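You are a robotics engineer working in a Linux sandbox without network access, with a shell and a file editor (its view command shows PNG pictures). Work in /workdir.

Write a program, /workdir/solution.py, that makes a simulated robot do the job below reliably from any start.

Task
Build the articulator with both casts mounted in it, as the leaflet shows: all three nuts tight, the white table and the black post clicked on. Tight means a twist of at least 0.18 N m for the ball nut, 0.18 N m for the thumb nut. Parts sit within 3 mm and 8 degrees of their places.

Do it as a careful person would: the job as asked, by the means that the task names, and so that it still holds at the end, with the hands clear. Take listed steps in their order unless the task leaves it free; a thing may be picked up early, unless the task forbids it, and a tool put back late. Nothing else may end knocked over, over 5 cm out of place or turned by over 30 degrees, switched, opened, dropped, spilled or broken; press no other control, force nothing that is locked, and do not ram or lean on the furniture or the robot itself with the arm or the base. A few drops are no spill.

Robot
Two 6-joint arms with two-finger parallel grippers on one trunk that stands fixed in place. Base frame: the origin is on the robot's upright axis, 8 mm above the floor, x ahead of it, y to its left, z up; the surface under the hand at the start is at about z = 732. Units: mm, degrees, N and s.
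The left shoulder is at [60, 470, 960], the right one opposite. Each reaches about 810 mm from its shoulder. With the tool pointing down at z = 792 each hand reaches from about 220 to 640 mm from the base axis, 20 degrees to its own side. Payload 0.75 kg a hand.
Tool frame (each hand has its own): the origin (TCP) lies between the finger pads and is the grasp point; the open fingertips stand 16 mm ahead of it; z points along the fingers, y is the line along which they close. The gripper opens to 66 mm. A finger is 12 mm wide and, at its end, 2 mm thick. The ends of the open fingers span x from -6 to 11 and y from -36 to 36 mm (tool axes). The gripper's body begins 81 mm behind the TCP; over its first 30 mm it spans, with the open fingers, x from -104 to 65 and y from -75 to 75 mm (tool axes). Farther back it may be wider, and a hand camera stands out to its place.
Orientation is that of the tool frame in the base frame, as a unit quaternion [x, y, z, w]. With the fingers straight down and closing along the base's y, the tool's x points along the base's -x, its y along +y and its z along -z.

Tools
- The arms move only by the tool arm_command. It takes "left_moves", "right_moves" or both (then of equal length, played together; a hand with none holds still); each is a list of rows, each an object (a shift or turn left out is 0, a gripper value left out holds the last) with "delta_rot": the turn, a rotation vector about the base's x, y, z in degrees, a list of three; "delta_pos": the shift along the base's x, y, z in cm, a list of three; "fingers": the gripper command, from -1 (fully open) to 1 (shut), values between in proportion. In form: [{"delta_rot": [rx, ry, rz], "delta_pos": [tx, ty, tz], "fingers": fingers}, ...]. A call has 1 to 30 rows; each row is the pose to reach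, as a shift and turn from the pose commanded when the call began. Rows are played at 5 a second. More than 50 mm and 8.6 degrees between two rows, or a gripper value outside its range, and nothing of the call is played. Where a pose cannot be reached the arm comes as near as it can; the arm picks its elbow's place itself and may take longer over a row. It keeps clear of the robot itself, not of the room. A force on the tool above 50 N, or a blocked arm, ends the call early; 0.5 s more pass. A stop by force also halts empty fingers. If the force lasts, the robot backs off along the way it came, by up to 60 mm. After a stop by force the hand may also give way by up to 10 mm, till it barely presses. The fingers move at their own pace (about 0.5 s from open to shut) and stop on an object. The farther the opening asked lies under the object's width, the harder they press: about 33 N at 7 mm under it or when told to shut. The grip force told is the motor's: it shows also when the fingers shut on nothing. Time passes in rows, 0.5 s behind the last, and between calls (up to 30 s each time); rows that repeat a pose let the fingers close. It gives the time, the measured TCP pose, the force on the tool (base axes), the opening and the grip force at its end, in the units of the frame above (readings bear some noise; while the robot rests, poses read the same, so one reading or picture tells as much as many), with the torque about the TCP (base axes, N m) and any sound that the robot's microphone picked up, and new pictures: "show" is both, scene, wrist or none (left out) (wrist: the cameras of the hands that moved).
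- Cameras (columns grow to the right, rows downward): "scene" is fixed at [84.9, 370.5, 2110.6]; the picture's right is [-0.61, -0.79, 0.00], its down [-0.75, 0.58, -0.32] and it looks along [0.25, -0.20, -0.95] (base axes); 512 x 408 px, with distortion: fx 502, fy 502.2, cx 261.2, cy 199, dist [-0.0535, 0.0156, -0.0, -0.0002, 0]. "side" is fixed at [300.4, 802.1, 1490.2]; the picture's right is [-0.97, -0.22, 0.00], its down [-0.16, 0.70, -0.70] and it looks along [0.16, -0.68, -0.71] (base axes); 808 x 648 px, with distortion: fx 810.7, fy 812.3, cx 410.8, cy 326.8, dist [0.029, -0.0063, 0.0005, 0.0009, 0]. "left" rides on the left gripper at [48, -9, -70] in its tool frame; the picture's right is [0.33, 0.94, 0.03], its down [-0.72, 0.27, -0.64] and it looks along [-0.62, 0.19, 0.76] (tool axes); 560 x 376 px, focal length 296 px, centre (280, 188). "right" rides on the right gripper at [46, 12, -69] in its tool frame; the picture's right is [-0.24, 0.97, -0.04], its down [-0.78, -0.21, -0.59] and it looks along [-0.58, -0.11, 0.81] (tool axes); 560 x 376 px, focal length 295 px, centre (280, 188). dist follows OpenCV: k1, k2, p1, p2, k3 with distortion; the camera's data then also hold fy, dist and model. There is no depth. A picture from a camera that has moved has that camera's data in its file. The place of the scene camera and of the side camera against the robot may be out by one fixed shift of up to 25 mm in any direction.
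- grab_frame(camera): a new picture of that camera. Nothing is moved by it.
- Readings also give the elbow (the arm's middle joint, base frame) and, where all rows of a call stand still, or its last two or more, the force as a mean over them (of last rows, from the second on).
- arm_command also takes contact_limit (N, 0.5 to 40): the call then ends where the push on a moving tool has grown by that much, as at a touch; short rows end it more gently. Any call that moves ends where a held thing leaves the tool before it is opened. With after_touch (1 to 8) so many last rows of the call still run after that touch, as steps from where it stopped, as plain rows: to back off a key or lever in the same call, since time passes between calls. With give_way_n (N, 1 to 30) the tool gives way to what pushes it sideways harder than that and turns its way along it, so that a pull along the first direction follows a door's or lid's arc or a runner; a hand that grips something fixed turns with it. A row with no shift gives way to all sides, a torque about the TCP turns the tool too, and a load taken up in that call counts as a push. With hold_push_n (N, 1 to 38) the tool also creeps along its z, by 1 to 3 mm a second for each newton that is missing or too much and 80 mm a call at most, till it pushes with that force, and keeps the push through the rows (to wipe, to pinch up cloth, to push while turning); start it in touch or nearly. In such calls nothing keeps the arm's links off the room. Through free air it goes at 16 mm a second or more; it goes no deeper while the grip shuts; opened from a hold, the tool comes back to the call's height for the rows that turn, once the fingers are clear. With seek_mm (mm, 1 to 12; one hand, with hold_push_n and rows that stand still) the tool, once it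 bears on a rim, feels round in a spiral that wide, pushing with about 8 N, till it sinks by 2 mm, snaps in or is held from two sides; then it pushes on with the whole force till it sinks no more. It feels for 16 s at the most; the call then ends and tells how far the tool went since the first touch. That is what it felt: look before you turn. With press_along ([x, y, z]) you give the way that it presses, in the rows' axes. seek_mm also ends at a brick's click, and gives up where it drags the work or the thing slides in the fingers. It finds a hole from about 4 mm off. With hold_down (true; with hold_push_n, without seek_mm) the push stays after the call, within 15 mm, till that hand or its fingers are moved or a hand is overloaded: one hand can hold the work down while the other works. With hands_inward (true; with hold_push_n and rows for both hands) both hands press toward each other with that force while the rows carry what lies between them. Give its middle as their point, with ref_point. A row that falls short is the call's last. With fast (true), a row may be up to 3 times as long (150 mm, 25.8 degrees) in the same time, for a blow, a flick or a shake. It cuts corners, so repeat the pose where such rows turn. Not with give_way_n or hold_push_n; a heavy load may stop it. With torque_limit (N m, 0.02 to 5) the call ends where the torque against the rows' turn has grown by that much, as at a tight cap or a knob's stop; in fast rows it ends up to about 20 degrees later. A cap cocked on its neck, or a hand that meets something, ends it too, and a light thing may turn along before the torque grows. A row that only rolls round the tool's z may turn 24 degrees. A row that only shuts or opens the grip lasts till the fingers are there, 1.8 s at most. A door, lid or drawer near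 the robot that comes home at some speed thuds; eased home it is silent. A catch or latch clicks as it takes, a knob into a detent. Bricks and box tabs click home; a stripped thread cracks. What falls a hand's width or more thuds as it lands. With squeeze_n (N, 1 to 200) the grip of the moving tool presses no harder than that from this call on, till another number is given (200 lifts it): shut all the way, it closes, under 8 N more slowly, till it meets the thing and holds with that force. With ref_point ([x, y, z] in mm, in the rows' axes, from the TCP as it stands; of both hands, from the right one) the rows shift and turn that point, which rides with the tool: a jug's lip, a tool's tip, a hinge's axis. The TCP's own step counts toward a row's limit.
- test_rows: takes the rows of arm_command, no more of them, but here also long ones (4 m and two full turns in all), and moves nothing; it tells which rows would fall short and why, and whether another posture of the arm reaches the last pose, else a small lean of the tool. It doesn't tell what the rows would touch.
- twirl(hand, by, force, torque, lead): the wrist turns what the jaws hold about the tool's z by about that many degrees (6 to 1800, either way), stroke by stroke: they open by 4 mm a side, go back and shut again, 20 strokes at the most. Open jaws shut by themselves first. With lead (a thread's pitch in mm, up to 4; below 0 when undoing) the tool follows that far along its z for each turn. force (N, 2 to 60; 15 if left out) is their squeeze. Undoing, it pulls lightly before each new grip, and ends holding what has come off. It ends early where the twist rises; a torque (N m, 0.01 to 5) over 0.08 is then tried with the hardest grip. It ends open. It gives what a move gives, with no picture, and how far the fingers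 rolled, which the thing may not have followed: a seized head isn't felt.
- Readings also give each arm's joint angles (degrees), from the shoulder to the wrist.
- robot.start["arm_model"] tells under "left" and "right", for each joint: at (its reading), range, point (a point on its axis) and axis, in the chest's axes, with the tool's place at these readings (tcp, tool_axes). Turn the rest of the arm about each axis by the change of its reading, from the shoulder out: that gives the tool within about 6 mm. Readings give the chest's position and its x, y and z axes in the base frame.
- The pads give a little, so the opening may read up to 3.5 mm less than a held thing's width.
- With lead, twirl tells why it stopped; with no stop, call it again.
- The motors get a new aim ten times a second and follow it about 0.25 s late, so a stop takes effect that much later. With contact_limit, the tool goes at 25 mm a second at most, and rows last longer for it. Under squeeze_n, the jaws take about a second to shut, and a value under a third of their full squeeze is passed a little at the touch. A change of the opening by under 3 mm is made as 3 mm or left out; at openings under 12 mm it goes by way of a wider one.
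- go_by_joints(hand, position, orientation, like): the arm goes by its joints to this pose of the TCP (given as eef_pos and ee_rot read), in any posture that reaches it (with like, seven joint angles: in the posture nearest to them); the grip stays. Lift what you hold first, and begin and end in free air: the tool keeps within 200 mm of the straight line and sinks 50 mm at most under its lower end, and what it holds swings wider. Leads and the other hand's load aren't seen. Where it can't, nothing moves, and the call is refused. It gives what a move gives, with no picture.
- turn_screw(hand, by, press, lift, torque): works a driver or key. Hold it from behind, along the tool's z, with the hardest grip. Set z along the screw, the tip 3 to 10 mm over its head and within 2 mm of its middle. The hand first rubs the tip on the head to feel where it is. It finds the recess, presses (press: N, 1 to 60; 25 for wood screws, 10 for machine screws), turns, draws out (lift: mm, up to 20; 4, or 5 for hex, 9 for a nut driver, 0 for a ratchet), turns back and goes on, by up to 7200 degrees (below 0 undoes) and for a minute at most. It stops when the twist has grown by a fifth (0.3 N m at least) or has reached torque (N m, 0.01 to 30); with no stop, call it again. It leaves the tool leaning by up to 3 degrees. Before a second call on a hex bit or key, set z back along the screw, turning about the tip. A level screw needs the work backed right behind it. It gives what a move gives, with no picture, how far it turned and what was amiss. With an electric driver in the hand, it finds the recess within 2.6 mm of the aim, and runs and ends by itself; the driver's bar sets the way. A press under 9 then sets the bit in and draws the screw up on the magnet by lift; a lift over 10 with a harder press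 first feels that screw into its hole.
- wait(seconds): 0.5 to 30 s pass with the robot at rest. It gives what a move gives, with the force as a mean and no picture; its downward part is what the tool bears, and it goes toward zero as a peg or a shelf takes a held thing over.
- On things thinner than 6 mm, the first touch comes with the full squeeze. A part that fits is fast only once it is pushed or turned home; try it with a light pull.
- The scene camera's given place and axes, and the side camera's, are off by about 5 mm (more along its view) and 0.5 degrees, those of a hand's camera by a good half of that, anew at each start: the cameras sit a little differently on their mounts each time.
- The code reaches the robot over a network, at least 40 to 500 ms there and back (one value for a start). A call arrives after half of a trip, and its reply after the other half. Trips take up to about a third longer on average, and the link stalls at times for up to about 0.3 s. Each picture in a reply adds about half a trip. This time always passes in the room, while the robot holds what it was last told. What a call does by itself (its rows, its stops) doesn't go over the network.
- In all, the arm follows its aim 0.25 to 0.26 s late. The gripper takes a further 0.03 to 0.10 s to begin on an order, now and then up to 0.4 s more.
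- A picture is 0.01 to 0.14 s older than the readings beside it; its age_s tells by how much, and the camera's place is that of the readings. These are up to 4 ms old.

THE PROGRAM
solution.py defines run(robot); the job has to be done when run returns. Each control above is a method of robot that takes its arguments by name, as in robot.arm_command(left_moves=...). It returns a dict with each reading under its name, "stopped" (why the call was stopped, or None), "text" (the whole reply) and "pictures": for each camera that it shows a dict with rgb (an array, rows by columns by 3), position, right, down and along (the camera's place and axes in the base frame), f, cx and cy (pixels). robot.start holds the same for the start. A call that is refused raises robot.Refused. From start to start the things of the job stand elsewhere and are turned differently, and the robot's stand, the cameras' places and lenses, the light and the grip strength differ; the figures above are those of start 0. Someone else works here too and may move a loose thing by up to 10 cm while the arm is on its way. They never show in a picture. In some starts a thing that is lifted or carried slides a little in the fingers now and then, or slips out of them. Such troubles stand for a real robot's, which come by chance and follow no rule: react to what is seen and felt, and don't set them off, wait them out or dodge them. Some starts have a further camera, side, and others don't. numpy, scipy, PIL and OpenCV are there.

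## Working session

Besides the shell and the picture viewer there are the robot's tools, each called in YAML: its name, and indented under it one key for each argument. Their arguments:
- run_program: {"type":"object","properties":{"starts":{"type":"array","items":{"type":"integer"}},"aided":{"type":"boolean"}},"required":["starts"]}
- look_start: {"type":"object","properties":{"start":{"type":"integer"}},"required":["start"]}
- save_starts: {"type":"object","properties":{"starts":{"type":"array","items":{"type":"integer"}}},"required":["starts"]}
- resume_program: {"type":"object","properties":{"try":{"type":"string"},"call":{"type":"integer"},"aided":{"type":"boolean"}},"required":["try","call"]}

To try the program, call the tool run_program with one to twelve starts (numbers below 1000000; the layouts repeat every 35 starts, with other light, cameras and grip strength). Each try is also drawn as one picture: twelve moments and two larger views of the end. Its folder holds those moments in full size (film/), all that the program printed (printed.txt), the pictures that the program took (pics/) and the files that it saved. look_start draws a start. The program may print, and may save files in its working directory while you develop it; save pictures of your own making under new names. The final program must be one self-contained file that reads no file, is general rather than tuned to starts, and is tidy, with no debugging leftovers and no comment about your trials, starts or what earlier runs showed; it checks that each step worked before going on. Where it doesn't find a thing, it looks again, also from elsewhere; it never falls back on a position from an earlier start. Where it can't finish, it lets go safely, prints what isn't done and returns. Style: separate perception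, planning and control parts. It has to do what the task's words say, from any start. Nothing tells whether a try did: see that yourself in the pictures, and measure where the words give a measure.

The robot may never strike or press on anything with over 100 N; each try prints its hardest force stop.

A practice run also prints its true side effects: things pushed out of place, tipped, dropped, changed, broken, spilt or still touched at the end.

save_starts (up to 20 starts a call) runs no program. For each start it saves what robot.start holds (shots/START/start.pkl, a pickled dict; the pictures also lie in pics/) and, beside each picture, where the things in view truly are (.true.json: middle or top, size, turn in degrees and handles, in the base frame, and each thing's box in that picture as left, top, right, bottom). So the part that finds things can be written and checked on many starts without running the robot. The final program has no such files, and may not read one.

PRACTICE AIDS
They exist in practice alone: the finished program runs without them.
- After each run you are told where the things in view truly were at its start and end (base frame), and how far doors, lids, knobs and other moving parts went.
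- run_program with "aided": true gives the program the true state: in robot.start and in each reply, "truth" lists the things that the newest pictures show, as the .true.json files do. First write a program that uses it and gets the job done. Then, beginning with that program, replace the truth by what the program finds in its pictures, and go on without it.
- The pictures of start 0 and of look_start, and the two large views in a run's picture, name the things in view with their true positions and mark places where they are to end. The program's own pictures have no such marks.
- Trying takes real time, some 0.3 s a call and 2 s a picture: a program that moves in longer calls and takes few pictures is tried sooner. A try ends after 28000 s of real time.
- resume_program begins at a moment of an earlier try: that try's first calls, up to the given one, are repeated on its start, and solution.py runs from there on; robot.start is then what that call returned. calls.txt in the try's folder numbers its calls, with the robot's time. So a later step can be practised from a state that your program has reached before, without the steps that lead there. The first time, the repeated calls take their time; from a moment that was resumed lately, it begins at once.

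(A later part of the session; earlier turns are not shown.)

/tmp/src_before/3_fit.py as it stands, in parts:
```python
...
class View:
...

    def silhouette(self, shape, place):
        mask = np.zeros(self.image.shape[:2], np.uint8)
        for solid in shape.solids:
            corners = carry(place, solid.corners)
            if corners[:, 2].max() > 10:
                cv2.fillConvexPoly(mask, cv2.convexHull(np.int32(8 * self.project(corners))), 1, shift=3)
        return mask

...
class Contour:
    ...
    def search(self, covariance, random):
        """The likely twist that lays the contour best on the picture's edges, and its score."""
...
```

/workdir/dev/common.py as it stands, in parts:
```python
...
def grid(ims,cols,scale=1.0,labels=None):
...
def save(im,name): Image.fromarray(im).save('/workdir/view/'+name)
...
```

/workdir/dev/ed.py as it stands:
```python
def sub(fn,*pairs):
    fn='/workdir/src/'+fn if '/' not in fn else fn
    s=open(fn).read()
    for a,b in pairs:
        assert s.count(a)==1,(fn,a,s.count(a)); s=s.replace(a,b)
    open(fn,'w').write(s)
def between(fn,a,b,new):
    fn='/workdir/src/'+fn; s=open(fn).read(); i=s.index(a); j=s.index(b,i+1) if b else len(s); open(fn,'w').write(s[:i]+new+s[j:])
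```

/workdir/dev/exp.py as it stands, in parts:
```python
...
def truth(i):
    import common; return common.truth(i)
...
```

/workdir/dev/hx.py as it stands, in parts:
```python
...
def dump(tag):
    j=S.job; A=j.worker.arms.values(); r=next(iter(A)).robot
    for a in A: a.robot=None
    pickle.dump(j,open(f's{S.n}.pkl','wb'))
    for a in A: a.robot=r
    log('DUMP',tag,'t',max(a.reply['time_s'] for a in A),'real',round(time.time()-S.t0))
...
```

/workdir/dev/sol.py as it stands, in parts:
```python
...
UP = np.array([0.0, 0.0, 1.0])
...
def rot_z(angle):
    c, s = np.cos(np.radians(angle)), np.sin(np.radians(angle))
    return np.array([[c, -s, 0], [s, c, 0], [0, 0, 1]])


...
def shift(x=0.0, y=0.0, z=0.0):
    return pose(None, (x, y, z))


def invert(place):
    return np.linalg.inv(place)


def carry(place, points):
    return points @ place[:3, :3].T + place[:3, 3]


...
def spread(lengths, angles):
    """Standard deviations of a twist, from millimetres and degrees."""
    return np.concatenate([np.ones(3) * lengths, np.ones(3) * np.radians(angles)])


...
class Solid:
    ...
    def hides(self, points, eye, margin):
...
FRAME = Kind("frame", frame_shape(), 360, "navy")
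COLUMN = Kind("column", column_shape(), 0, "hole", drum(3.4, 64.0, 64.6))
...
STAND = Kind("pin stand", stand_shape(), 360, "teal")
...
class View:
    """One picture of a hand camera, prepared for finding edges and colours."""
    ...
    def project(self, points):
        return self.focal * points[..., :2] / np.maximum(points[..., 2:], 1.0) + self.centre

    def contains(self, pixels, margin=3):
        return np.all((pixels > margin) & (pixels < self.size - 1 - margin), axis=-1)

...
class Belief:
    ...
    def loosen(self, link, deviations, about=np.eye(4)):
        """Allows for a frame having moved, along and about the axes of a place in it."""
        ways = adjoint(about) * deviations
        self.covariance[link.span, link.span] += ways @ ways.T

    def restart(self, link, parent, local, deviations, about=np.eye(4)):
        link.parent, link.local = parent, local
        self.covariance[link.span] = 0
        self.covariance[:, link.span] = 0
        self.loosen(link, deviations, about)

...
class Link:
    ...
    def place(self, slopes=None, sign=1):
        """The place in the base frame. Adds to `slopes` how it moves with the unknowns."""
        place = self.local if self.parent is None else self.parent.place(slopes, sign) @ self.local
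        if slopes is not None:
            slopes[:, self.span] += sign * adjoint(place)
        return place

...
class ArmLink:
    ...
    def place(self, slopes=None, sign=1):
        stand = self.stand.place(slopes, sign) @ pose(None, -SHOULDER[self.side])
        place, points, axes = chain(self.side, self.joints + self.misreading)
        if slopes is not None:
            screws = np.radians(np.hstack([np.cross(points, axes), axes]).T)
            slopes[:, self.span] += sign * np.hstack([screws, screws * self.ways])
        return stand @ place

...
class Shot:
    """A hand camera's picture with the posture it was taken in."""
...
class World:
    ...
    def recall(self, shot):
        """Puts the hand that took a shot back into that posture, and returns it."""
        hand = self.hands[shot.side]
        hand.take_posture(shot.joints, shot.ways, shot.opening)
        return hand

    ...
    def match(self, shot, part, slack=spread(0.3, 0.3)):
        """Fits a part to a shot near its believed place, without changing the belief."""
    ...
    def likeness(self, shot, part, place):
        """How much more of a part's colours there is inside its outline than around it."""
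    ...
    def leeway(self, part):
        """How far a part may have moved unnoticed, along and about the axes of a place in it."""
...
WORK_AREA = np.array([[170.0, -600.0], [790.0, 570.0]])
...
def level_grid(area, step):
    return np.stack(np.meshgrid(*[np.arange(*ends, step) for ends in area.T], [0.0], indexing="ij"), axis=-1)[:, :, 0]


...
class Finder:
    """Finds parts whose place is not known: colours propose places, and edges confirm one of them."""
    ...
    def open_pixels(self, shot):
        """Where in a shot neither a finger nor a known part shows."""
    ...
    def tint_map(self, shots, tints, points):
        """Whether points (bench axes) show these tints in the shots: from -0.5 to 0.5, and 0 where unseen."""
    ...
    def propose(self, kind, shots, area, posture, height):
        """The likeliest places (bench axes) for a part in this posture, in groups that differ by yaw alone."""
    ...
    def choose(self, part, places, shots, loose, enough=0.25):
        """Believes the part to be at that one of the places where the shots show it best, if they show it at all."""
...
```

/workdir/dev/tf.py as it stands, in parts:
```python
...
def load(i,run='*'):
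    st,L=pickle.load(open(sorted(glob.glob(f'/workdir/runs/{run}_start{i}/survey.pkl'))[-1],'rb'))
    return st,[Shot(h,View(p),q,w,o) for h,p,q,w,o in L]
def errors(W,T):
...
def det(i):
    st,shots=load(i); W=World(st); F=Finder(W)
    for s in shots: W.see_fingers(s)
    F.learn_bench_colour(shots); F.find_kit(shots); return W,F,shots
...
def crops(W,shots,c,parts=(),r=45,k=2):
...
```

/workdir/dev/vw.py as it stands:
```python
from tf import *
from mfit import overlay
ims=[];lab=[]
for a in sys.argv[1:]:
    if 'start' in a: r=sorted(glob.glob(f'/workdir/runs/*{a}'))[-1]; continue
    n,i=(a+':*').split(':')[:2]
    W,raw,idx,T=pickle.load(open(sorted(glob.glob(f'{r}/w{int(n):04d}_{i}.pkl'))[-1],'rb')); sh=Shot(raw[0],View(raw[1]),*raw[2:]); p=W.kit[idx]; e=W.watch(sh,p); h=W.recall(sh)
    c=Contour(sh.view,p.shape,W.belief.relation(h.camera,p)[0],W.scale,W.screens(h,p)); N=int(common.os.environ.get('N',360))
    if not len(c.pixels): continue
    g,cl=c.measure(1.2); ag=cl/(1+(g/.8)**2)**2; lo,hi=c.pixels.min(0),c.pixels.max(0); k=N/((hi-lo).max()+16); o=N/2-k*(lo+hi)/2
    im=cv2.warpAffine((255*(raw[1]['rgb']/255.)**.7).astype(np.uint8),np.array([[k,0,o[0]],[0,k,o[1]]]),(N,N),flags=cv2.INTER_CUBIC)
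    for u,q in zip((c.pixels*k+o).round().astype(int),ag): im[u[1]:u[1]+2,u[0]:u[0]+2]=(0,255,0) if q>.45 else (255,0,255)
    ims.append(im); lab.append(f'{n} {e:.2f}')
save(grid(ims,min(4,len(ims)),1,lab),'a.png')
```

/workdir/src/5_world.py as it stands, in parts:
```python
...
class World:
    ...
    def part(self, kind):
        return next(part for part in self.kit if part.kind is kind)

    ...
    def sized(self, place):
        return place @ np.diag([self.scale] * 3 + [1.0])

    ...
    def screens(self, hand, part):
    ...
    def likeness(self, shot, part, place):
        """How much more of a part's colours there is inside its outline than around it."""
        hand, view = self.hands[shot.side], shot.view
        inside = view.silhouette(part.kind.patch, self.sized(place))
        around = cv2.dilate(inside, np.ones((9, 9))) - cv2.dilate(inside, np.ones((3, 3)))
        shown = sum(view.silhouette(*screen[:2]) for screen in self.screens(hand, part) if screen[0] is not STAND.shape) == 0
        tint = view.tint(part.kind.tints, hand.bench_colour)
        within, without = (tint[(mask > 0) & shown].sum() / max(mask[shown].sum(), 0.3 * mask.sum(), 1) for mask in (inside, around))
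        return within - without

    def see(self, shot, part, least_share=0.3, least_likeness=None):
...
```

View /workdir/view/a.png

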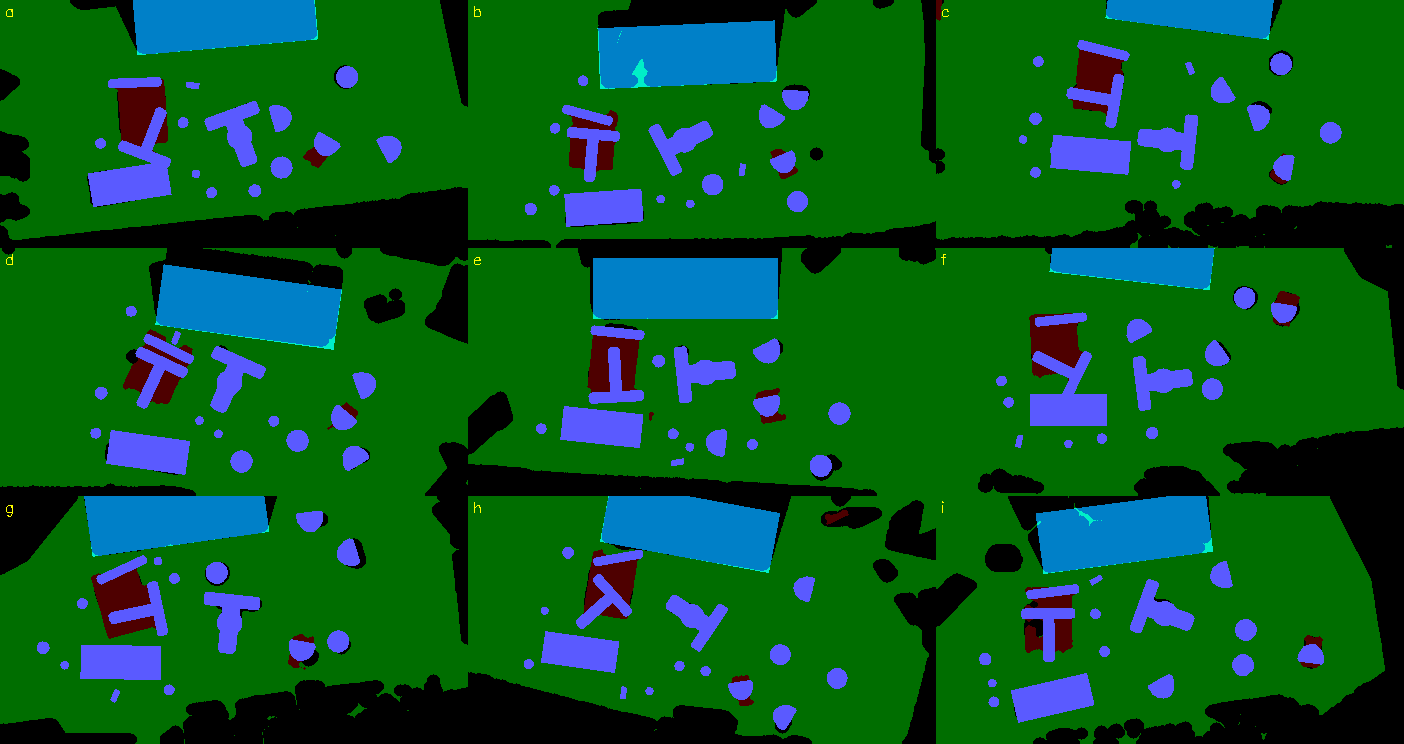

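```bash
cd /workdir/runs; for d in 0[23]*; do [ -f $d/log.txt ] && grep -q " search" $d/log.txt && { echo "== $d"; grep -B1 " search" $d/log.txt | grep -v "search\|^--" | sed 's/  */ /g' | cut -c1-110 | head -4; }; done; ls -d 0[23]* | wc -l; cd ..; W=150 ./lg 4_start75 769 800 "settle\|ASTRAY" | head -30
```

```text
== 025_start0
 100 look cross bar -0.09 bel (391.6 111.6 835.4) y-0 t0.6 | true-bel (11.4 -33.6 -82.4) y-11 t180 inframe (6.
== 026_start43
 85 DUMP == cross bar t 230.3 real 452
 441 DUMP == upper arm t 1043.1 real 1489
 bel (410.3 -78.4 916.5) y167 t0.9 | true-bel (-2.3 0.4 8.5) y175 t33
 bel (408.2 -79.2 924.1) y168 t0.8 | true-bel (-3.2 0.2 8.9) y176 t34
== 026_start47
 bel (265.9 -8.9 922.9) y-89 t0.2 | true-bel (-8.9 0.9 0.1) y91 t0
== 034_start75
 176 work False bel (388.2 -84.9 789.6) y-113 t0.0 | true-bel (-0.2 0.9 1.4) y-113 t0
 bel (389.9 -90.4 901.1) y67 t0.4 | true-bel (-0.9 1.4 0.9) y-111 t0
 bel (389.0 -89.6 899.6) y68 t0.5 | true-bel (-0.0 1.6 1.4) y-111 t1
 bel (388.7 -90.0 899.5) y68 t0.5 | true-bel (-0.7 1.0 0.5) y-111 t0
== 034_start77
 120 look column -0.26 bel (317.3 -53.2 769.9) y-0 t0.0 | true-bel (34.7 49.2 0.1) y7 t0
 130 look column -0.10 bel (346.9 -1.3 769.8) y1 t0.0 | true-bel (5.1 -2.7 0.2) y7 t0
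 136 look column -0.10 bel (347.5 -1.2 769.8) y0 t0.0 | true-bel (4.5 -2.8 0.2) y7 t0
== 034_start88
 649 look incisal pin -0.05 bel (348.5 67.5 806.1) y-1 t0.1 | true-bel (-1.5 2.5 0.9) y-91 t0
49
 769 !! heard: snap
 769 press right 22 F(-7.6 -9.3 23) T0.01 w12.2 tip(441.1 -110.6 879.8)
 769 let_go
 772 work True bel (388.1 -90.5 790.6) y-112 t0 | d (-0.1 1.5 0.4) y-112 t0
 772 look black post 0.17 bel (441.1 -111.3 879.5) y113 t0.1 | d (-0.1 2.3 1.5) y-66 t0 inframe (-1.3 53.8 123.3) loc (-0.8 54.1 121.9)
 772 DUMP == incisal pin t 2386.9 real 4985
 772 pick left incisal pin lean 22 tilt 0 q [-57. 19. 105. 24. 42. -57.]
 774 look incisal pin -0.18 bel (354.5 116.2 804.5) y-15 t0.1 | d (17.5 9.8 1.5) y-99 t2
 774 search
 779 found 0 bel (354.5 116.2 804.5) y-15 t0.1 | d (17.5 9.8 1.5) y-99 t2
 779 tour
```

```bash
cd /workdir; W=130 ./lg 4_start75 170 260 "settle\|ASTRAY\|^ *bel" | head -50; W=130 ./lg 4_start75 790 830 "settle\|ASTRAY\|^ *bel" | head -12; cd dev; rm -f ../view/a.png; python vw.py 4_start75 176:0 774 4_start88 649; 
```

```text
 171 look column 0.32 bel (419.1 -157.2 861.6) y142 t0.5 | d (-0.1 1.2 0.4) y-138 t1
 172 lower True (0.9 0.8 0.6) lean 1 tilt 0 F(1.2 0.6 8.3) T02 w17.5 tip(420.6 -157.1 801.5)
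 172 let_go
 175 work True bel (388.2 -84.9 789.5) y-113 t0 | d (-0.2 0.9 1.5) y-113 t0
 175 look column 05 bel (419.7 -156.8 788.2) y142 t0.2 | d (0.3 1.8 1.8) y-138 t0 inframe (52 54.5 15.8) loc (53 54.5 15.3)
 176 work False bel (388.2 -84.9 789.6) y-113 t0 | d (-0.2 0.9 1.4) y-113 t0
 176 search
 180 found 1.0255105822200385 bel (388.6 -85 789.6) y-113 t0 | d (-0.6 1 1.4) y-113 t0
 180 look column 0.02 bel (419.7 -157.2 788.2) y142 t1.5 | d (0.3 2.2 1.8) y-138 t0 inframe (52 54.5 15.8) loc (52.5 54.3 15.2)
 180 DUMP == cross bar t 662 real 2493
 180 pick left cross bar lean 38 tilt 9 q [-17. 60. 54. -43. 61. 106.]
 182 look cross bar 0.16 bel (596.7 150.1 760.7) y74 t1.5 | d (-0.7 1.9 1.3) y75 t0
 183 look cross bar 0.11 bel (596.9 150 760.4) y74 t1.6 | d (-0.9 2 1.6) y75 t0
 185 shut 21.8 F(-17.4 5.8 2.7) T0.11 w21.3 tip(603.2 167.7 763.7)
 186 burden 1.5
 186 look cross bar 0.06 bel (596.9 149.8 785.2) y75 t0.7 | d (-1.9 2.2 1.8) y75 t1
 186 insert
 186 hover
 187 look cross bar 0.09 bel (443.5 -108.3 883.9) y67 t0.5 | d (-1.5 2.3 2.1) y67 t1
 187 work True bel (388.5 -85.1 789.2) y-113 t0 | d (-0.5 1.1 1.8) y-113 t0 
 188 look cross bar 0.10 bel (441.7 -108.1 852.1) y67 t0 | d (-0.7 2.1 2.9) y67 t1
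 188 work True bel (388.4 -85.3 789.1) y-113 t0 | d (-0.4 1.3 1.9) y-113 t0 
 193 look cross bar 0.09 bel (441.1 -107.4 833.9) y67 t0.3 | d (-1.1 1.4 3.1) y67 t1
 194 lower True (0.9 -0.2 -0.3) lean 39 tilt 9 F(2.9 -2.8 4.7) T-0.25 w21.1 tip(449.8 -89.5 829.3)
 194 let_go
 197 work True bel (388.5 -85.3 789) y-113 t0 | d (-0.5 1.3 2) y-113 t0
 197 look cross bar 0.20 bel (441.2 -107.1 825.3) y67 t0.5 | d (-0.2 1.1 2.7) y67 t0 inframe (-0.5 54.6 81.2) loc (-0.5 54.4 79.9)
 197 DUMP == ball nut t 707.7 real 2536
 197 pick right ball nut lean 0 tilt 0 q [69. 56. 56. 1. 67. 81.]
 199 look ball nut 0.37 bel (260.3 52.6 752.5) y2 t0 | d (-1.3 0.4 1.5) y-25 t0
 200 look ball nut 0.36 bel (260.2 52.5 752.6) y1 t0 | d (-1.2 0.5 1.4) y-25 t0
 205 shut 25.5 F(0.7 4.7 -0.1) T04 w23.9 tip(258.7 51.2 741.2)
 206 burden 1.0
 206 look ball nut 0.15 bel (259.2 49.4 779.9) y1 t0.6 | d (-1.2 0.6 1.1) y-26 t1
 206 screw
 206 hover
 208 look ball nut 0.12 bel (461.5 -57.1 884.5) y-138 t1.9 | d (-1.5 1.1 1.5) y-164 t1
 208 work True bel (388.4 -85.4 789) y-113 t0 | d (-0.4 1.4 2) y-113 t0 
 208 touch
 210 work True bel (388.4 -85.5 788.6) y-113 t0 | d (-0.4 1.5 2.4) y-113 t0
 211 work True bel (388.4 -85.6 788.5) y-113 t0 | d (-0.4 1.6 2.5) y-113 t0
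 214 press left 20 F(4 -8.5 24.5) T0.01 w0 tip(358.6 -74.9 757.4)
 215 look ball nut 0.07 bel (461.5 -56.9 884.2) y-138 t1.9 | d (-1.5 0.9 1.8) y-164 t1
 215 work True bel (388.5 -85.6 788.5) y-113 t0 | d (-0.5 0.6 2.5) y-113 t0 
 216 look ball nut 0.13 bel (464.5 -58.9 853) y-138 t6.4 | d (-2.5 0.9 2) y-170 t5
 216 work True bel (388.5 -85.8 788.5) y-113 t0 | d (-0.5 0.8 2.5) y-113 t0 
 223 lower True (0.9 1.9 1.9) lean -7 tilt 3 F(-3.1 -3.8 9.4) T0.01 w23.9 tip(463 -56.2 841.1)
 225 spin True 158 F(-8 -8.9 -2.3) T0.06 w23.9 tip(463.8 -56.7 842.8)
 229 work True bel (388.4 -85.9 788.7) y-113 t0 | d (-0.4 0.9 2.3) y-113 t0
 229 look ball nut 0.05 bel (463.4 -58.6 851.9) y-113 t0.2 | d (-1.4 0.6 1.1) y-131 t0 inframe (-52.9 54.8 97.4) loc (-53.5 55.6 9
 801 found 0.5362806752369251 bel (374.1 126.3 804.4) y0 t0 | d (-2.1 -0.3 1.6) y-99 t2
 801 TROUBLE the incisal pin has been moved
 801 recover
 801 DUMP == incisal pin t 2498.8 real 5054
 801 pick left incisal pin lean 22 tilt 0 q [-54. 20. 105. 23. 42. -54.]
 803 look incisal pin 0.00 bel (374.5 126.7 804.4) y1 t0 | d (-2.5 -0.7 1.6) y-99 t2
 804 look incisal pin 0.06 bel (374.5 126.8 804.4) y1 t0 | d (-2.5 -0.8 1.6) y-99 t2
 806 shut 14.3 F(-6.3 7.1 0.5) T0.01 w13.1 tip(377 125.4 850.5)
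 807 burden 1.5
 807 look incisal pin 0.20 bel (374.6 125.2 856.3) y2 t1.3 | d (-1.6 0.8 1.7) y-99 t1
 807 insert
 807 hover
```

View /workdir/view/a.png

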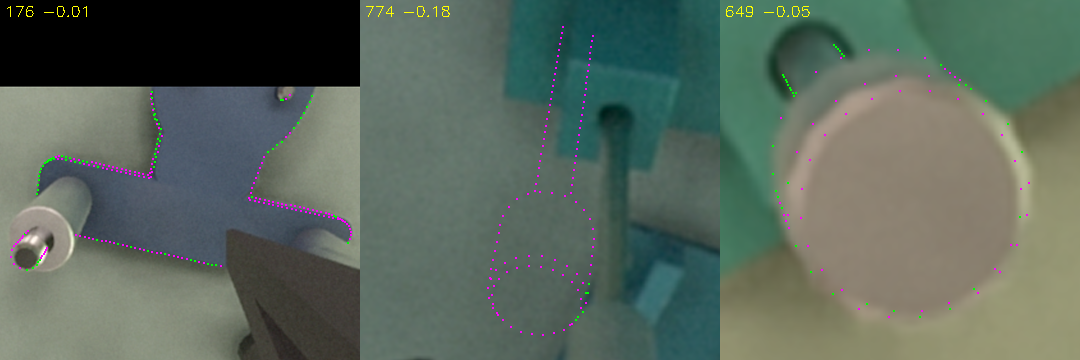

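View /workdir/runs/034_start75/o0774_incisal.jpg

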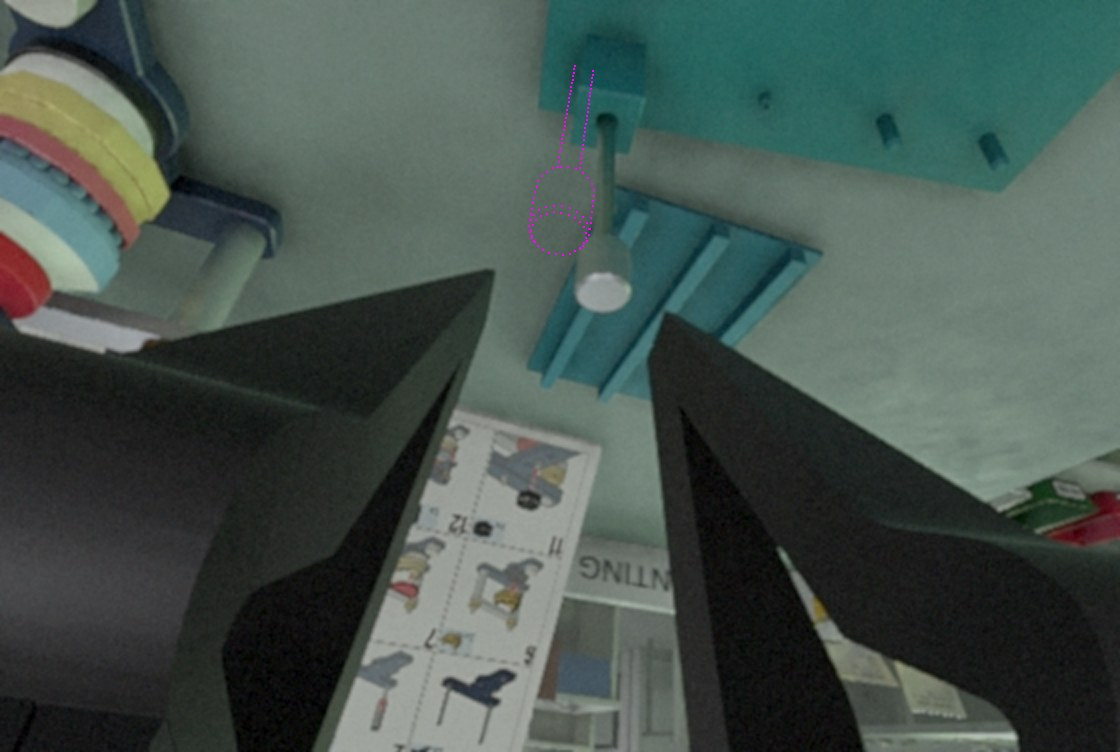

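```bash
cd /workdir/dev; cat > t1.py <<'E'
from ed import *
sub('3_fit.py',('''    def silhouette(self, shape, place):
        mask = np.zeros(self.image.shape[:2], np.uint8)
        for solid in shape.solids:
            corners = carry(place, solid.corners)
            if corners[:, 2].max() > 10:
''','''    def silhouette(self, shape, place, behind=None):
        """The pixels of a shape's solids, or of those alone that hide one of the points `behind`."""
        mask, back = np.zeros(self.image.shape[:2], np.uint8), invert(place)
        for solid in shape.solids:
            corners = carry(place, solid.corners)
            if corners[:, 2].max() > 10 and (behind is None or solid.hides(carry(back, behind), back[:3, 3], 0.0).any()):
'''))
sub('5_world.py',('''        shown = sum(view.silhouette(*screen[:2]) for screen in self.screens(hand, part) if screen[0] is not STAND.shape) == 0
        tint = view.tint(part.kind.tints, hand.bench_colour)
        within, without = (tint[(mask > 0) & shown].sum() / max(mask[shown].sum(), 0.3 * mask.sum(), 1) for mask in (inside, around))
        return within - without
''','''        screens = [screen[:2] for screen in self.screens(hand, part) if screen[0] is not STAND.shape]
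        tint, shares = view.tint(part.kind.tints, hand.bench_colour), []
        for mask, behind in ((inside, carry(self.sized(place), part.kind.patch.corners)), (around, None)):
            shown = (mask > 0) & (sum(view.silhouette(*screen, behind) for screen in screens) == 0)
            shares.append(tint[shown].sum() / max(shown.sum(), 0.3 * mask.sum(), 1))
        return shares[0] - shares[1]
'''))
E
python t1.py; ../build.sh; cat > t2.py <<'E'
import re,glob,numpy as np,collections
np.set_printoptions(precision=2,suppress=True,linewidth=250)
for fn in sorted(glob.glob('/workdir/runs/0[23]*/log.txt')):
    E=collections.defaultdict(list); side=None
    for l in open(fn):
        m=re.search(r'pick (\w+)',l)
        if m: side=m[1]
        m=re.search(r'look (.*?) (\S+) bel',l)
        if m and 'ball' not in m[1] and 'thumb' not in m[1]: E[side].append(float(m[2]))
    if sum(map(len,E.values()))>50: print(fn[14:-8],*[f'{s} {np.percentile(E[s],[5,25,50])}' for s in ('left','right')])
E
python t2.py; sed -i 's/^def load(i,run=.\*.):/def load(i,run="*",n=22):/; s/for h,p,q,w,o in L\]/for h,p,q,w,o in L[:n]]/' tf.py; OPENBLAS_NUM_THREADS=1 python tf.py 75
```

```text
025_start6 left [0.1  0.16 0.25] right [0.04 0.17 0.29]
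026_start36 left [0.1  0.13 0.21] right [0.06 0.14 0.22]
026_start43 left [-0.14  0.09  0.23] right [0.01 0.13 0.21]
026_start47 left [0.09 0.23 0.27] right [0.04 0.13 0.2 ]
026_start52 left [0.13 0.17 0.22] right [0.1  0.16 0.23]
026_start54 left [0.09 0.16 0.3 ] right [0.02 0.16 0.23]
026_start56 left [-0.09  0.11  0.23] right [0.07 0.17 0.28]
026_start66 left [0.08 0.13 0.17] right [0.06 0.15 0.21]
034_start74 left [0.05 0.14 0.2 ] right [0.09 0.24 0.33]
034_start75 left [0.06 0.12 0.18] right [0.03 0.18 0.23]
034_start77 left [-0.1   0.19  0.34] right [0.08 0.1  0.16]
034_start79 left [0.07 0.08 0.09] right [0.09 0.17 0.25]
034_start80 left [0.09 0.19 0.26] right [0.07 0.11 0.22]
034_start88 left [0.01 0.13 0.18] right [0.12 0.19 0.26]
75 65 1.016 ['[ 0.5 -1.2 -1.7]', 'MISSING column'] [0 0 0 0 0 0 0 0 0 0 0 0 0 0 0 0 0]
```

```bash
cd /workdir/dev; cat > trace.py <<'E'
"""trace.py run name: true moves of a thing"""
from tf import *
r=sorted(glob.glob(f'/workdir/runs/*{sys.argv[1]}'))[-1]; seen=[]; lastn=0
for fn in sorted(glob.glob(r+'/w*.pkl')):
    T=pickle.load(open(fn,'rb'))[3]; n=int(fn.split('/w0')[-1][:3])
    for t in T:
        if sys.argv[2] in t['name']:
            if not any(np.linalg.norm(np.subtract(t['centre'],c))<3 for c in seen[-4:]): seen.append(t['centre']); print(lastn,n,t['centre'],t['yaw'],t.get('tilt'))
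            lastn=n
E
python trace.py 4_start75 incisal | head -5; cat > t1.py <<'E'
from tf import *
W,F,shots=det(75); pickle.dump(W,open('/tmp/W75.pkl','wb'))
print([p.place()[:3,3] for p in W.kit if p.kind is COLUMN])
T=[t for t in common.truth(5) if t['name']=='column']
save(grid(sum([crops(W,shots,t['centre'],[p for p in W.kit if p.kind is COLUMN]) for t in T],[]),8,1,None),'a.png')
E
rm -f ../view/a.png; OPENBLAS_NUM_THREADS=1 python t1.py
```

```text
0 135 [354.0, 117.0, 806.0] -105.0 0
745 752 [368.0, 124.0, 809.0] -100.0 3
752 754 [372.0, 126.0, 806.0] -99.0 2
804 807 [373.0, 126.0, 858.0] -99.0 1
807 808 [338.0, -69.0, 959.0] -168.0 0
[array([230.6, -20.3, 739. ]), array([0., 0., 0.])]
```

View /workdir/view/a.png

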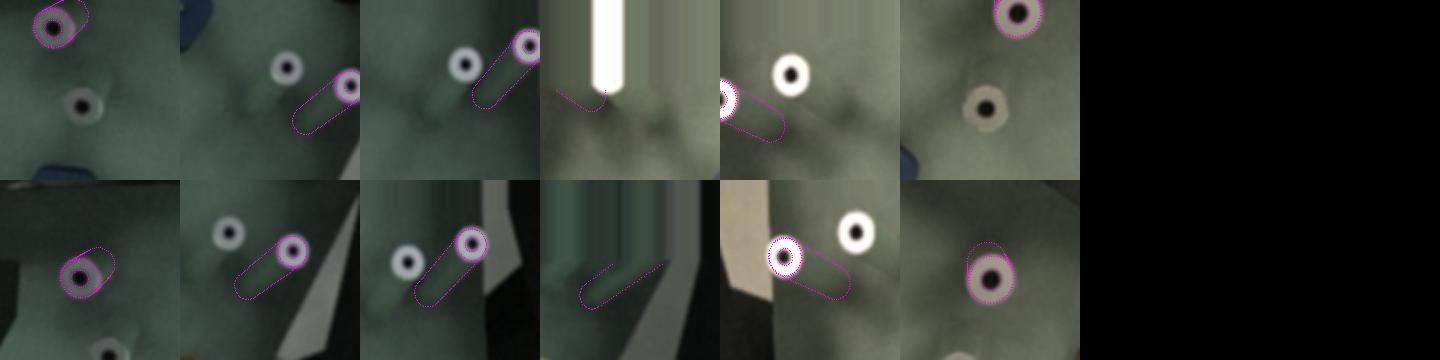

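```bash
cd /workdir/dev; cat > t1.py <<'E'
from tf import *
W=pickle.load(open('/tmp/W75.pkl','rb')); st,shots=load(75); F=Finder(W)
p=W.kit[-1]
for g in F.propose(COLUMN,shots,WORK_AREA,np.eye(3),None): print(g[0][:3,3])
S=level_grid(np.array([[259,-31],[284,-6.]]),1.5); print((10*F.tint_map(shots,['hole'],S+UP*65.4)).round().astype(int))
for s in shots:
    h=W.recall(s); c=carry(invert(h.camera.place())@W.bench.place(),np.array([271,-19,65.4])); u=s.view.project(c)
    if s.view.contains(u): x,y=u.round().astype(int); print(s.side,c[2].round(),s.view.tint(['hole'],h.bench_colour)[y-3:y+4,x-3:x+4].max().round(2),F.open_pixels(s)[y,x])
print(F.choose(p,[shift(271,-19,0)],shots,(0,0)))
E
OPENBLAS_NUM_THREADS=1 python t1.py
```

```text
[272.  -19.5   0. ]
[ 632. -498.    0.]
[ 599. -192.    0.]
[ 671. -549.    0.]
[[-5 -5 -4 -3 -3 -2 -1 -1 -1 -3 -3 -4 -4 -5 -5 -5 -4]
 [-5 -5 -4 -3 -3 -2 -2 -2 -2 -3 -3 -4 -4 -5 -5 -4 -4]
 [-5 -5 -4 -3 -4 -4 -4 -4 -4 -4 -4 -4 -4 -5 -5 -4 -4]
 [-5 -5 -4 -4 -5 -5 -5 -5 -5 -5 -5 -4 -4 -4 -5 -4 -4]
 [-5 -5 -5 -5 -5 -5 -5 -5 -5 -5 -5 -5 -5 -5 -5 -4 -4]
 [-5 -5 -5 -5 -5 -5 -5 -5 -5 -5 -5 -5 -5 -5 -5 -5 -4]
 [-5 -5 -5 -5 -5 -5 -4 -3 -4 -5 -5 -5 -5 -5 -5 -5 -4]
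 [-5 -5 -5 -5 -5 -3  2  3  3 -1 -5 -5 -5 -5 -5 -4 -4]
 [-5 -5 -5 -5 -4  0  5  5  5  3 -4 -5 -5 -5 -5 -3 -4]
 [-5 -5 -5 -5 -4  2  5  5  5  4 -2 -5 -5 -5 -5 -3 -3]
 [-5 -5 -5 -5 -5  0  4  5  5  2 -4 -5 -5 -5 -4 -3 -3]
 [-5 -5 -5 -5 -5 -4  0  1  0 -2 -5 -5 -5 -5 -4 -3 -3]
 [-5 -5 -5 -5 -5 -5 -4 -4 -4 -5 -5 -5 -5 -5 -4 -3 -3]
 [-5 -5 -5 -5 -5 -5 -5 -5 -5 -5 -5 -5 -5 -4 -4 -3 -3]
 [-5 -5 -5 -5 -5 -5 -5 -5 -5 -5 -5 -5 -5 -4 -4 -4 -4]
 [-5 -5 -5 -5 -5 -5 -5 -5 -5 -5 -5 -5 -5 -5 -5 -5 -4]
 [-5 -5 -5 -5 -5 -5 -5 -5 -5 -5 -5 -5 -5 -5 -5 -5 -5]]
left 293.0 1.0 1.0
left 345.0 1.0 1.0
left 341.0 1.0 1.0
left 338.0 0.0 0.0
right 330.0 1.0 1.0
right 287.0 1.0 1.0
0.0
```

```bash
cd /workdir/dev; cat > t1.py <<'E'
from tf import *
W=pickle.load(open('/tmp/W75.pkl','rb')); st,shots=load(75); F=Finder(W)
p=W.kit[-1]
for xy in ((272,-19.5),(632,-498),(599,-192),(671,-549)):
  W.belief.restart(p,W.bench,shift(*xy),spread((2,2,.05),0)); o=[]
  for s in shots:
    f=W.match(s,p)
    if f: o.append(f'{s.side[0]} q{f.quality:.2f} s{f.share:.1f} l{W.likeness(s,p,f.place):.2f}')
  print(xy,*o,sep=' | ')
E
OPENBLAS_NUM_THREADS=1 python t1.py
```

```text
(272, -19.5) | l q0.43 s1.0 l0.79 | l q0.38 s1.0 l0.69 | l q0.35 s1.0 l0.67 | r q0.39 s0.2 l0.00 | r q0.39 s1.0 l0.78 | r q0.40 s1.0 l0.91
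(632, -498) | r q0.23 s1.0 l0.33 | r q0.23 s1.0 l0.24 | r q0.26 s1.0 l0.46
(599, -192) | r q0.42 s1.0 l-0.08 | r q0.39 s1.0 l0.74 | r q0.33 s1.0 l0.35 | r q0.31 s1.0 l0.34 | r q0.09 s0.7 l0.44 | r q0.24 s0.9 l0.57
(671, -549) | r q0.31 s0.2 l0.00 | r q0.28 s0.6 l-0.19
```

```bash
cd /workdir/dev; ls ../runs/*/w0*.pkl | cut -d/ -f3 | uniq -c | tr '\n' ' '; cat > qual.py <<'E'
"""quality of true and displaced fits per kind and context"""
from tf import *
import collections,random
random.seed(1); rng=np.random.default_rng(0)
R=collections.defaultdict(list); fs=sorted(glob.glob('/workdir/runs/03[4-9]*/w0*.pkl')); 
for fn in fs[int(sys.argv[1])::2]:
    W,raw,idx,T=pickle.load(open(fn,'rb')); p=W.kit[idx]; ctx='bench' if p.parent is W.bench else 'frame' if isinstance(p.parent,Part) else 'hand'
    if p.kind is FRAME and random.random()<.7: continue
    sh=Shot(raw[0],View(raw[1]),*raw[2:]); dev,about=W.leeway(p); W.belief.loosen(p,.3*dev,about); f=W.match(sh,p)
    if not f or f.share<.1: continue
    l=W.likeness(sh,p,f.place); W.belief.loosen(p,dev,about); a=rng.uniform(0,360); p.local=shift(*rot_z(a)@(p.shape.radius*.5+25,0,0))@p.local; g=W.match(sh,p)
    R[p.kind.name,ctx].append((f.quality,f.share,l,*((g.quality,g.share,W.likeness(sh,p,g.place)) if g and g.share>.1 else [np.nan]*3),fn))
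pickle.dump(dict(R),open(f'/tmp/q{sys.argv[1]}.pkl','wb'))
E
cat > qual2.py <<'E'
import pickle,numpy as np
np.set_printoptions(precision=2,suppress=True,linewidth=250,floatmode='fixed')
A,B=[pickle.load(open(f'/tmp/q{i}.pkl','rb')) for i in (0,1)]
for k in sorted(A):
    X=np.array([r[:6] for r in A[k]+B.get(k,[])]); P=lambda c,p:(100*np.nanpercentile(X[:,c],p)).round().astype(int)
    print(f'{k[0]:12s}{k[1]:6s}{len(X):4d} q',P(0,[0,10,50]),'false',P(3,[50,90,100]),'share',P(1,[10,50]),'like',P(2,[0,10,50]),'false',P(5,[50,90]))
E
export OPENBLAS_NUM_THREADS=1; python qual.py 0 & python qual.py 1; wait; python qual2.py
```

```text
      3 026_start35     203 026_start36       3 026_start38     160 026_start43     199 026_start47       3 026_start50     211 026_start52     209 026_start54     230 026_start56     150 026_start66      52 027_start35       3 028_start35       3 029_start35      36 032_start56     232 034_start74     229 034_start75     234 034_start77     216 034_start79     218 034_start80      12 034_start83       1 034_start86     213 034_start88 ball nut    bench   42 q [53 58 66] false [ 8 12 47] share [100 100] like [62 70 73] false [-10   0]
ball nut    frame   96 q [45 58 66] false [14 23 38] share [100 100] like [49 68 72] false [0 4]
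ball nut    hand    66 q [50 54 62] false [11 20 39] share [81 84] like [62 65 70] false [0 2]
black plate bench   12 q [61 70 81] false [ 9 18 22] share [ 96 100] like [23 46 87] false [-11  -4]
black plate frame    6 q [58 62 69] false [16 20 21] share [ 95 100] like [59 66 79] false [ 5 26]
black plate hand    19 q [54 57 66] false [15 25 38] share [92 94] like [33 56 79] false [ 4 31]
black post  bench   36 q [53 62 79] false [ 9 22 26] share [100 100] like [17 43 65] false [-2  0]
black post  frame    6 q [58 59 60] false [35 39 41] share [100 100] like [39 44 57] false [ 2 20]
black post  hand    42 q [58 67 81] false [ 8 24 40] share [55 67] like [14 41 63] false [0 0]
blue cast   bench   12 q [49 50 53] false [ 9 13 15] share [85 98] like [73 77 84] false [-12  10]
blue cast   frame    6 q [54 54 58] false [17 23 28] share [84 88] like [71 71 81] false [6 9]
blue cast   hand    18 q [41 45 51] false [11 17 21] share [91 97] like [53 58 76] false [-2 22]
column      bench   27 q [15 66 74] false [10 27 80] share [100 100] like [ 0 89 95] false [ 0 18]
column      frame   13 q [42 46 65] false [17 25 30] share [80 81] like [-34 -25   0] false [0 1]
column      hand    48 q [65 72 79] false [15 27 30] share [92 94] like [ 4 41 92] false [0 7]
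cross bar   bench   12 q [50 55 75] false [33 50 62] share [71 82] like [20 24 54] false [-1 70]
cross bar   frame    6 q [54 59 74] false [29 49 52] share [69 77] like [40 43 63] false [-1 32]
cross bar   hand    30 q [50 54 66] false [13 46 56] share [60 68] like [10 21 48] false [ 0 49]
frame       bench  123 q [32 48 64] false [15 28 48] share [15 36] like [13 29 68] false [-5  7]
frame       hand    16 q [50 55 59] false [22 31 42] share [44 46] like [57 66 81] false [-2  3]
incisal pin bench   14 q [15 35 50] false [15 23 27] share [73 88] like [ 0 18 71] false [0 1]
incisal pin frame    6 q [51 53 59] false [12 24 28] share [67 81] like [26 42 66] false [ 0 18]
incisal pin hand    24 q [50 55 68] false [11 28 65] share [62 79] like [-37 -20  20] false [ 0 30]
red plate   bench   15 q [60 64 71] false [ 8 14 21] share [ 97 100] like [57 74 91] false [-7  3]
red plate   frame    6 q [71 71 74] false [15 18 20] share [ 95 100] like [72 73 84] false [11 35]
red plate   hand    24 q [53 58 64] false [13 18 30] share [91 93] like [53 73 81] false [-7 12]
thumb nut   bench   27 q [69 73 79] false [ 6 15 29] share [100 100] like [51 62 81] false [-1  0]
thumb nut   frame   45 q [67 69 73] false [18 26 33] share [100 100] like [30 59 74] false [0 5]
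thumb nut   hand    33 q [63 68 75] false [ 9 24 38] share [83 86] like [65 74 83] false [0 1]
upper arm   bench   12 q [58 59 68] false [18 27 46] share [41 72] like [55 58 74] false [-3 31]
upper arm   frame    6 q [69 70 73] false [11 19 27] share [54 72] like [67 71 81] false [12 21]
upper arm   hand    24 q [55 59 70] false [17 29 45] share [28 55] like [51 62 73] false [-1 14]
wax bite    bench   12 q [66 68 74] false [13 16 16] share [ 79 100] like [20 47 85] false [-6  9]
wax bite    frame    6 q [67 69 70] false [16 21 23] share [80 90] like [60 67 81] false [ 0 24]
wax bite    hand    18 q [51 55 61] false [13 22 28] share [85 91] like [12 34 70] false [-4 25]
white table bench   12 q [49 51 60] false [ 8 16 61] share [100 100] like [69 75 86] false [-12   0]
white table frame    7 q [62 63 66] false [13 19 22] share [100 100] like [79 86 92] false [0 1]
white table hand    20 q [47 50 54] false [ 9 16 37] share [85 87] like [50 59 89] false [-5  5]
yellow cast bench   12 q [69 70 74] false [15 26 34] share [ 76 100] like [87 88 93] false [-12  18]
yellow cast frame    6 q [77 77 80] false [22 31 38] share [73 89] like [91 91 94] false [16 53]
yellow cast hand    18 q [64 66 71] false [18 29 36] share [71 87] like [79 83 90] false [ 9 25]
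```

```bash
cd /workdir; grep -l "held thing\|thud" runs/*/log.txt; for r in 6_start43 ; do grep -n -B4 -A3 "held thing left the tool; the commanded pose is now the measured one.\|thud" runs/*$r/log.txt | sed 's/  */ /g' | cut -c1-150; done; cd dev; python trace.py 6_start43 "cross bar" | head; python trace.py 6_start43 "upper arm" | head
```

```text
runs/026_start43/log.txt
runs/026_start56/log.txt
runs/032_start56/log.txt
62- 78 shut 22.0 F(-13.2 4.6 3.7) T0.2 w21.3 tip(582.1 96.5 764.6)
63- 79 look cross bar 0.15 bel (579.6 97.3 789.4) y103 t1.7 | true-bel (-0.6 5.7 1.6) y-76 t2
64- 79 insert
65- 79 hover
66: 80 !! stopped in row 5 (left hand): the held thing left the tool; the commanded pose is now the measured one 
67- 80 TROUBLE the left arm was stopped: stopped in row 5 (left hand): the held thing left the tool; the commanded pose is now the measured one
68- 80 recover
69- 85 DUMP == cross bar t 230.3 real 452
--
454- 435 !! stops so far: 1, the hardest at 56 N
455- 435 look upper arm 0.19 bel (454.2 112.7 792.1) y173 t2.3 | true-bel (-1.2 4.3 0.9) y174 t2
456- 435 insert
457- 435 hover
458: 436 !! stopped in row 5 (left hand): the held thing left the tool; the commanded pose is now the measured one heard: thud | stops so far: 1, the 
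459- 436 TROUBLE the left arm was stopped: stopped in row 5 (left hand): the held thing left the tool; the commanded pose is now the measured one
460- 436 recover
461- 437 !! stops so far: 1, the hardest at 56 N
--
542- 494 !! stops so far: 1, the hardest at 56 N
543- 495 !! stops so far: 1, the hardest at 56 N
544- 496 !! stops so far: 1, the hardest at 56 N
545- 497 !! stops so far: 1, the hardest at 56 N
546: 498 !! stopped in row 8 (left hand): the held thing left the tool; the commanded pose is now the measured one heard: thud | stops so far: 1, the 
547- 498 TROUBLE the left arm was stopped: stopped in row 8 (left hand): the held thing left the tool; the commanded pose is now the measured one
548- 498 recover
549- 498 DUMP == upper arm t 1262.6 real 1721
0 23 [581.0, 103.0, 763.0] -74.0 0
73 79 [579.0, 103.0, 791.0] -76.0 2
79 89 [578.0, 103.0, 763.0] -77.0 0
95 97 [401.0, -128.0, 887.0] -13.0 3
97 98 [400.0, -127.0, 853.0] -13.0 3
98 109 [399.0, -129.0, 831.0] -13.0 0
0 23 [454.0, 116.0, 769.0] 172.0 0
431 435 [453.0, 117.0, 793.0] 174.0 2
435 446 [427.0, 173.0, 760.0] 161.0 10
447 453 [420.0, 173.0, 795.0] 169.0 29
453 454 [408.0, -78.0, 925.0] 175.0 33
454 483 [405.0, -79.0, 933.0] 176.0 34
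```

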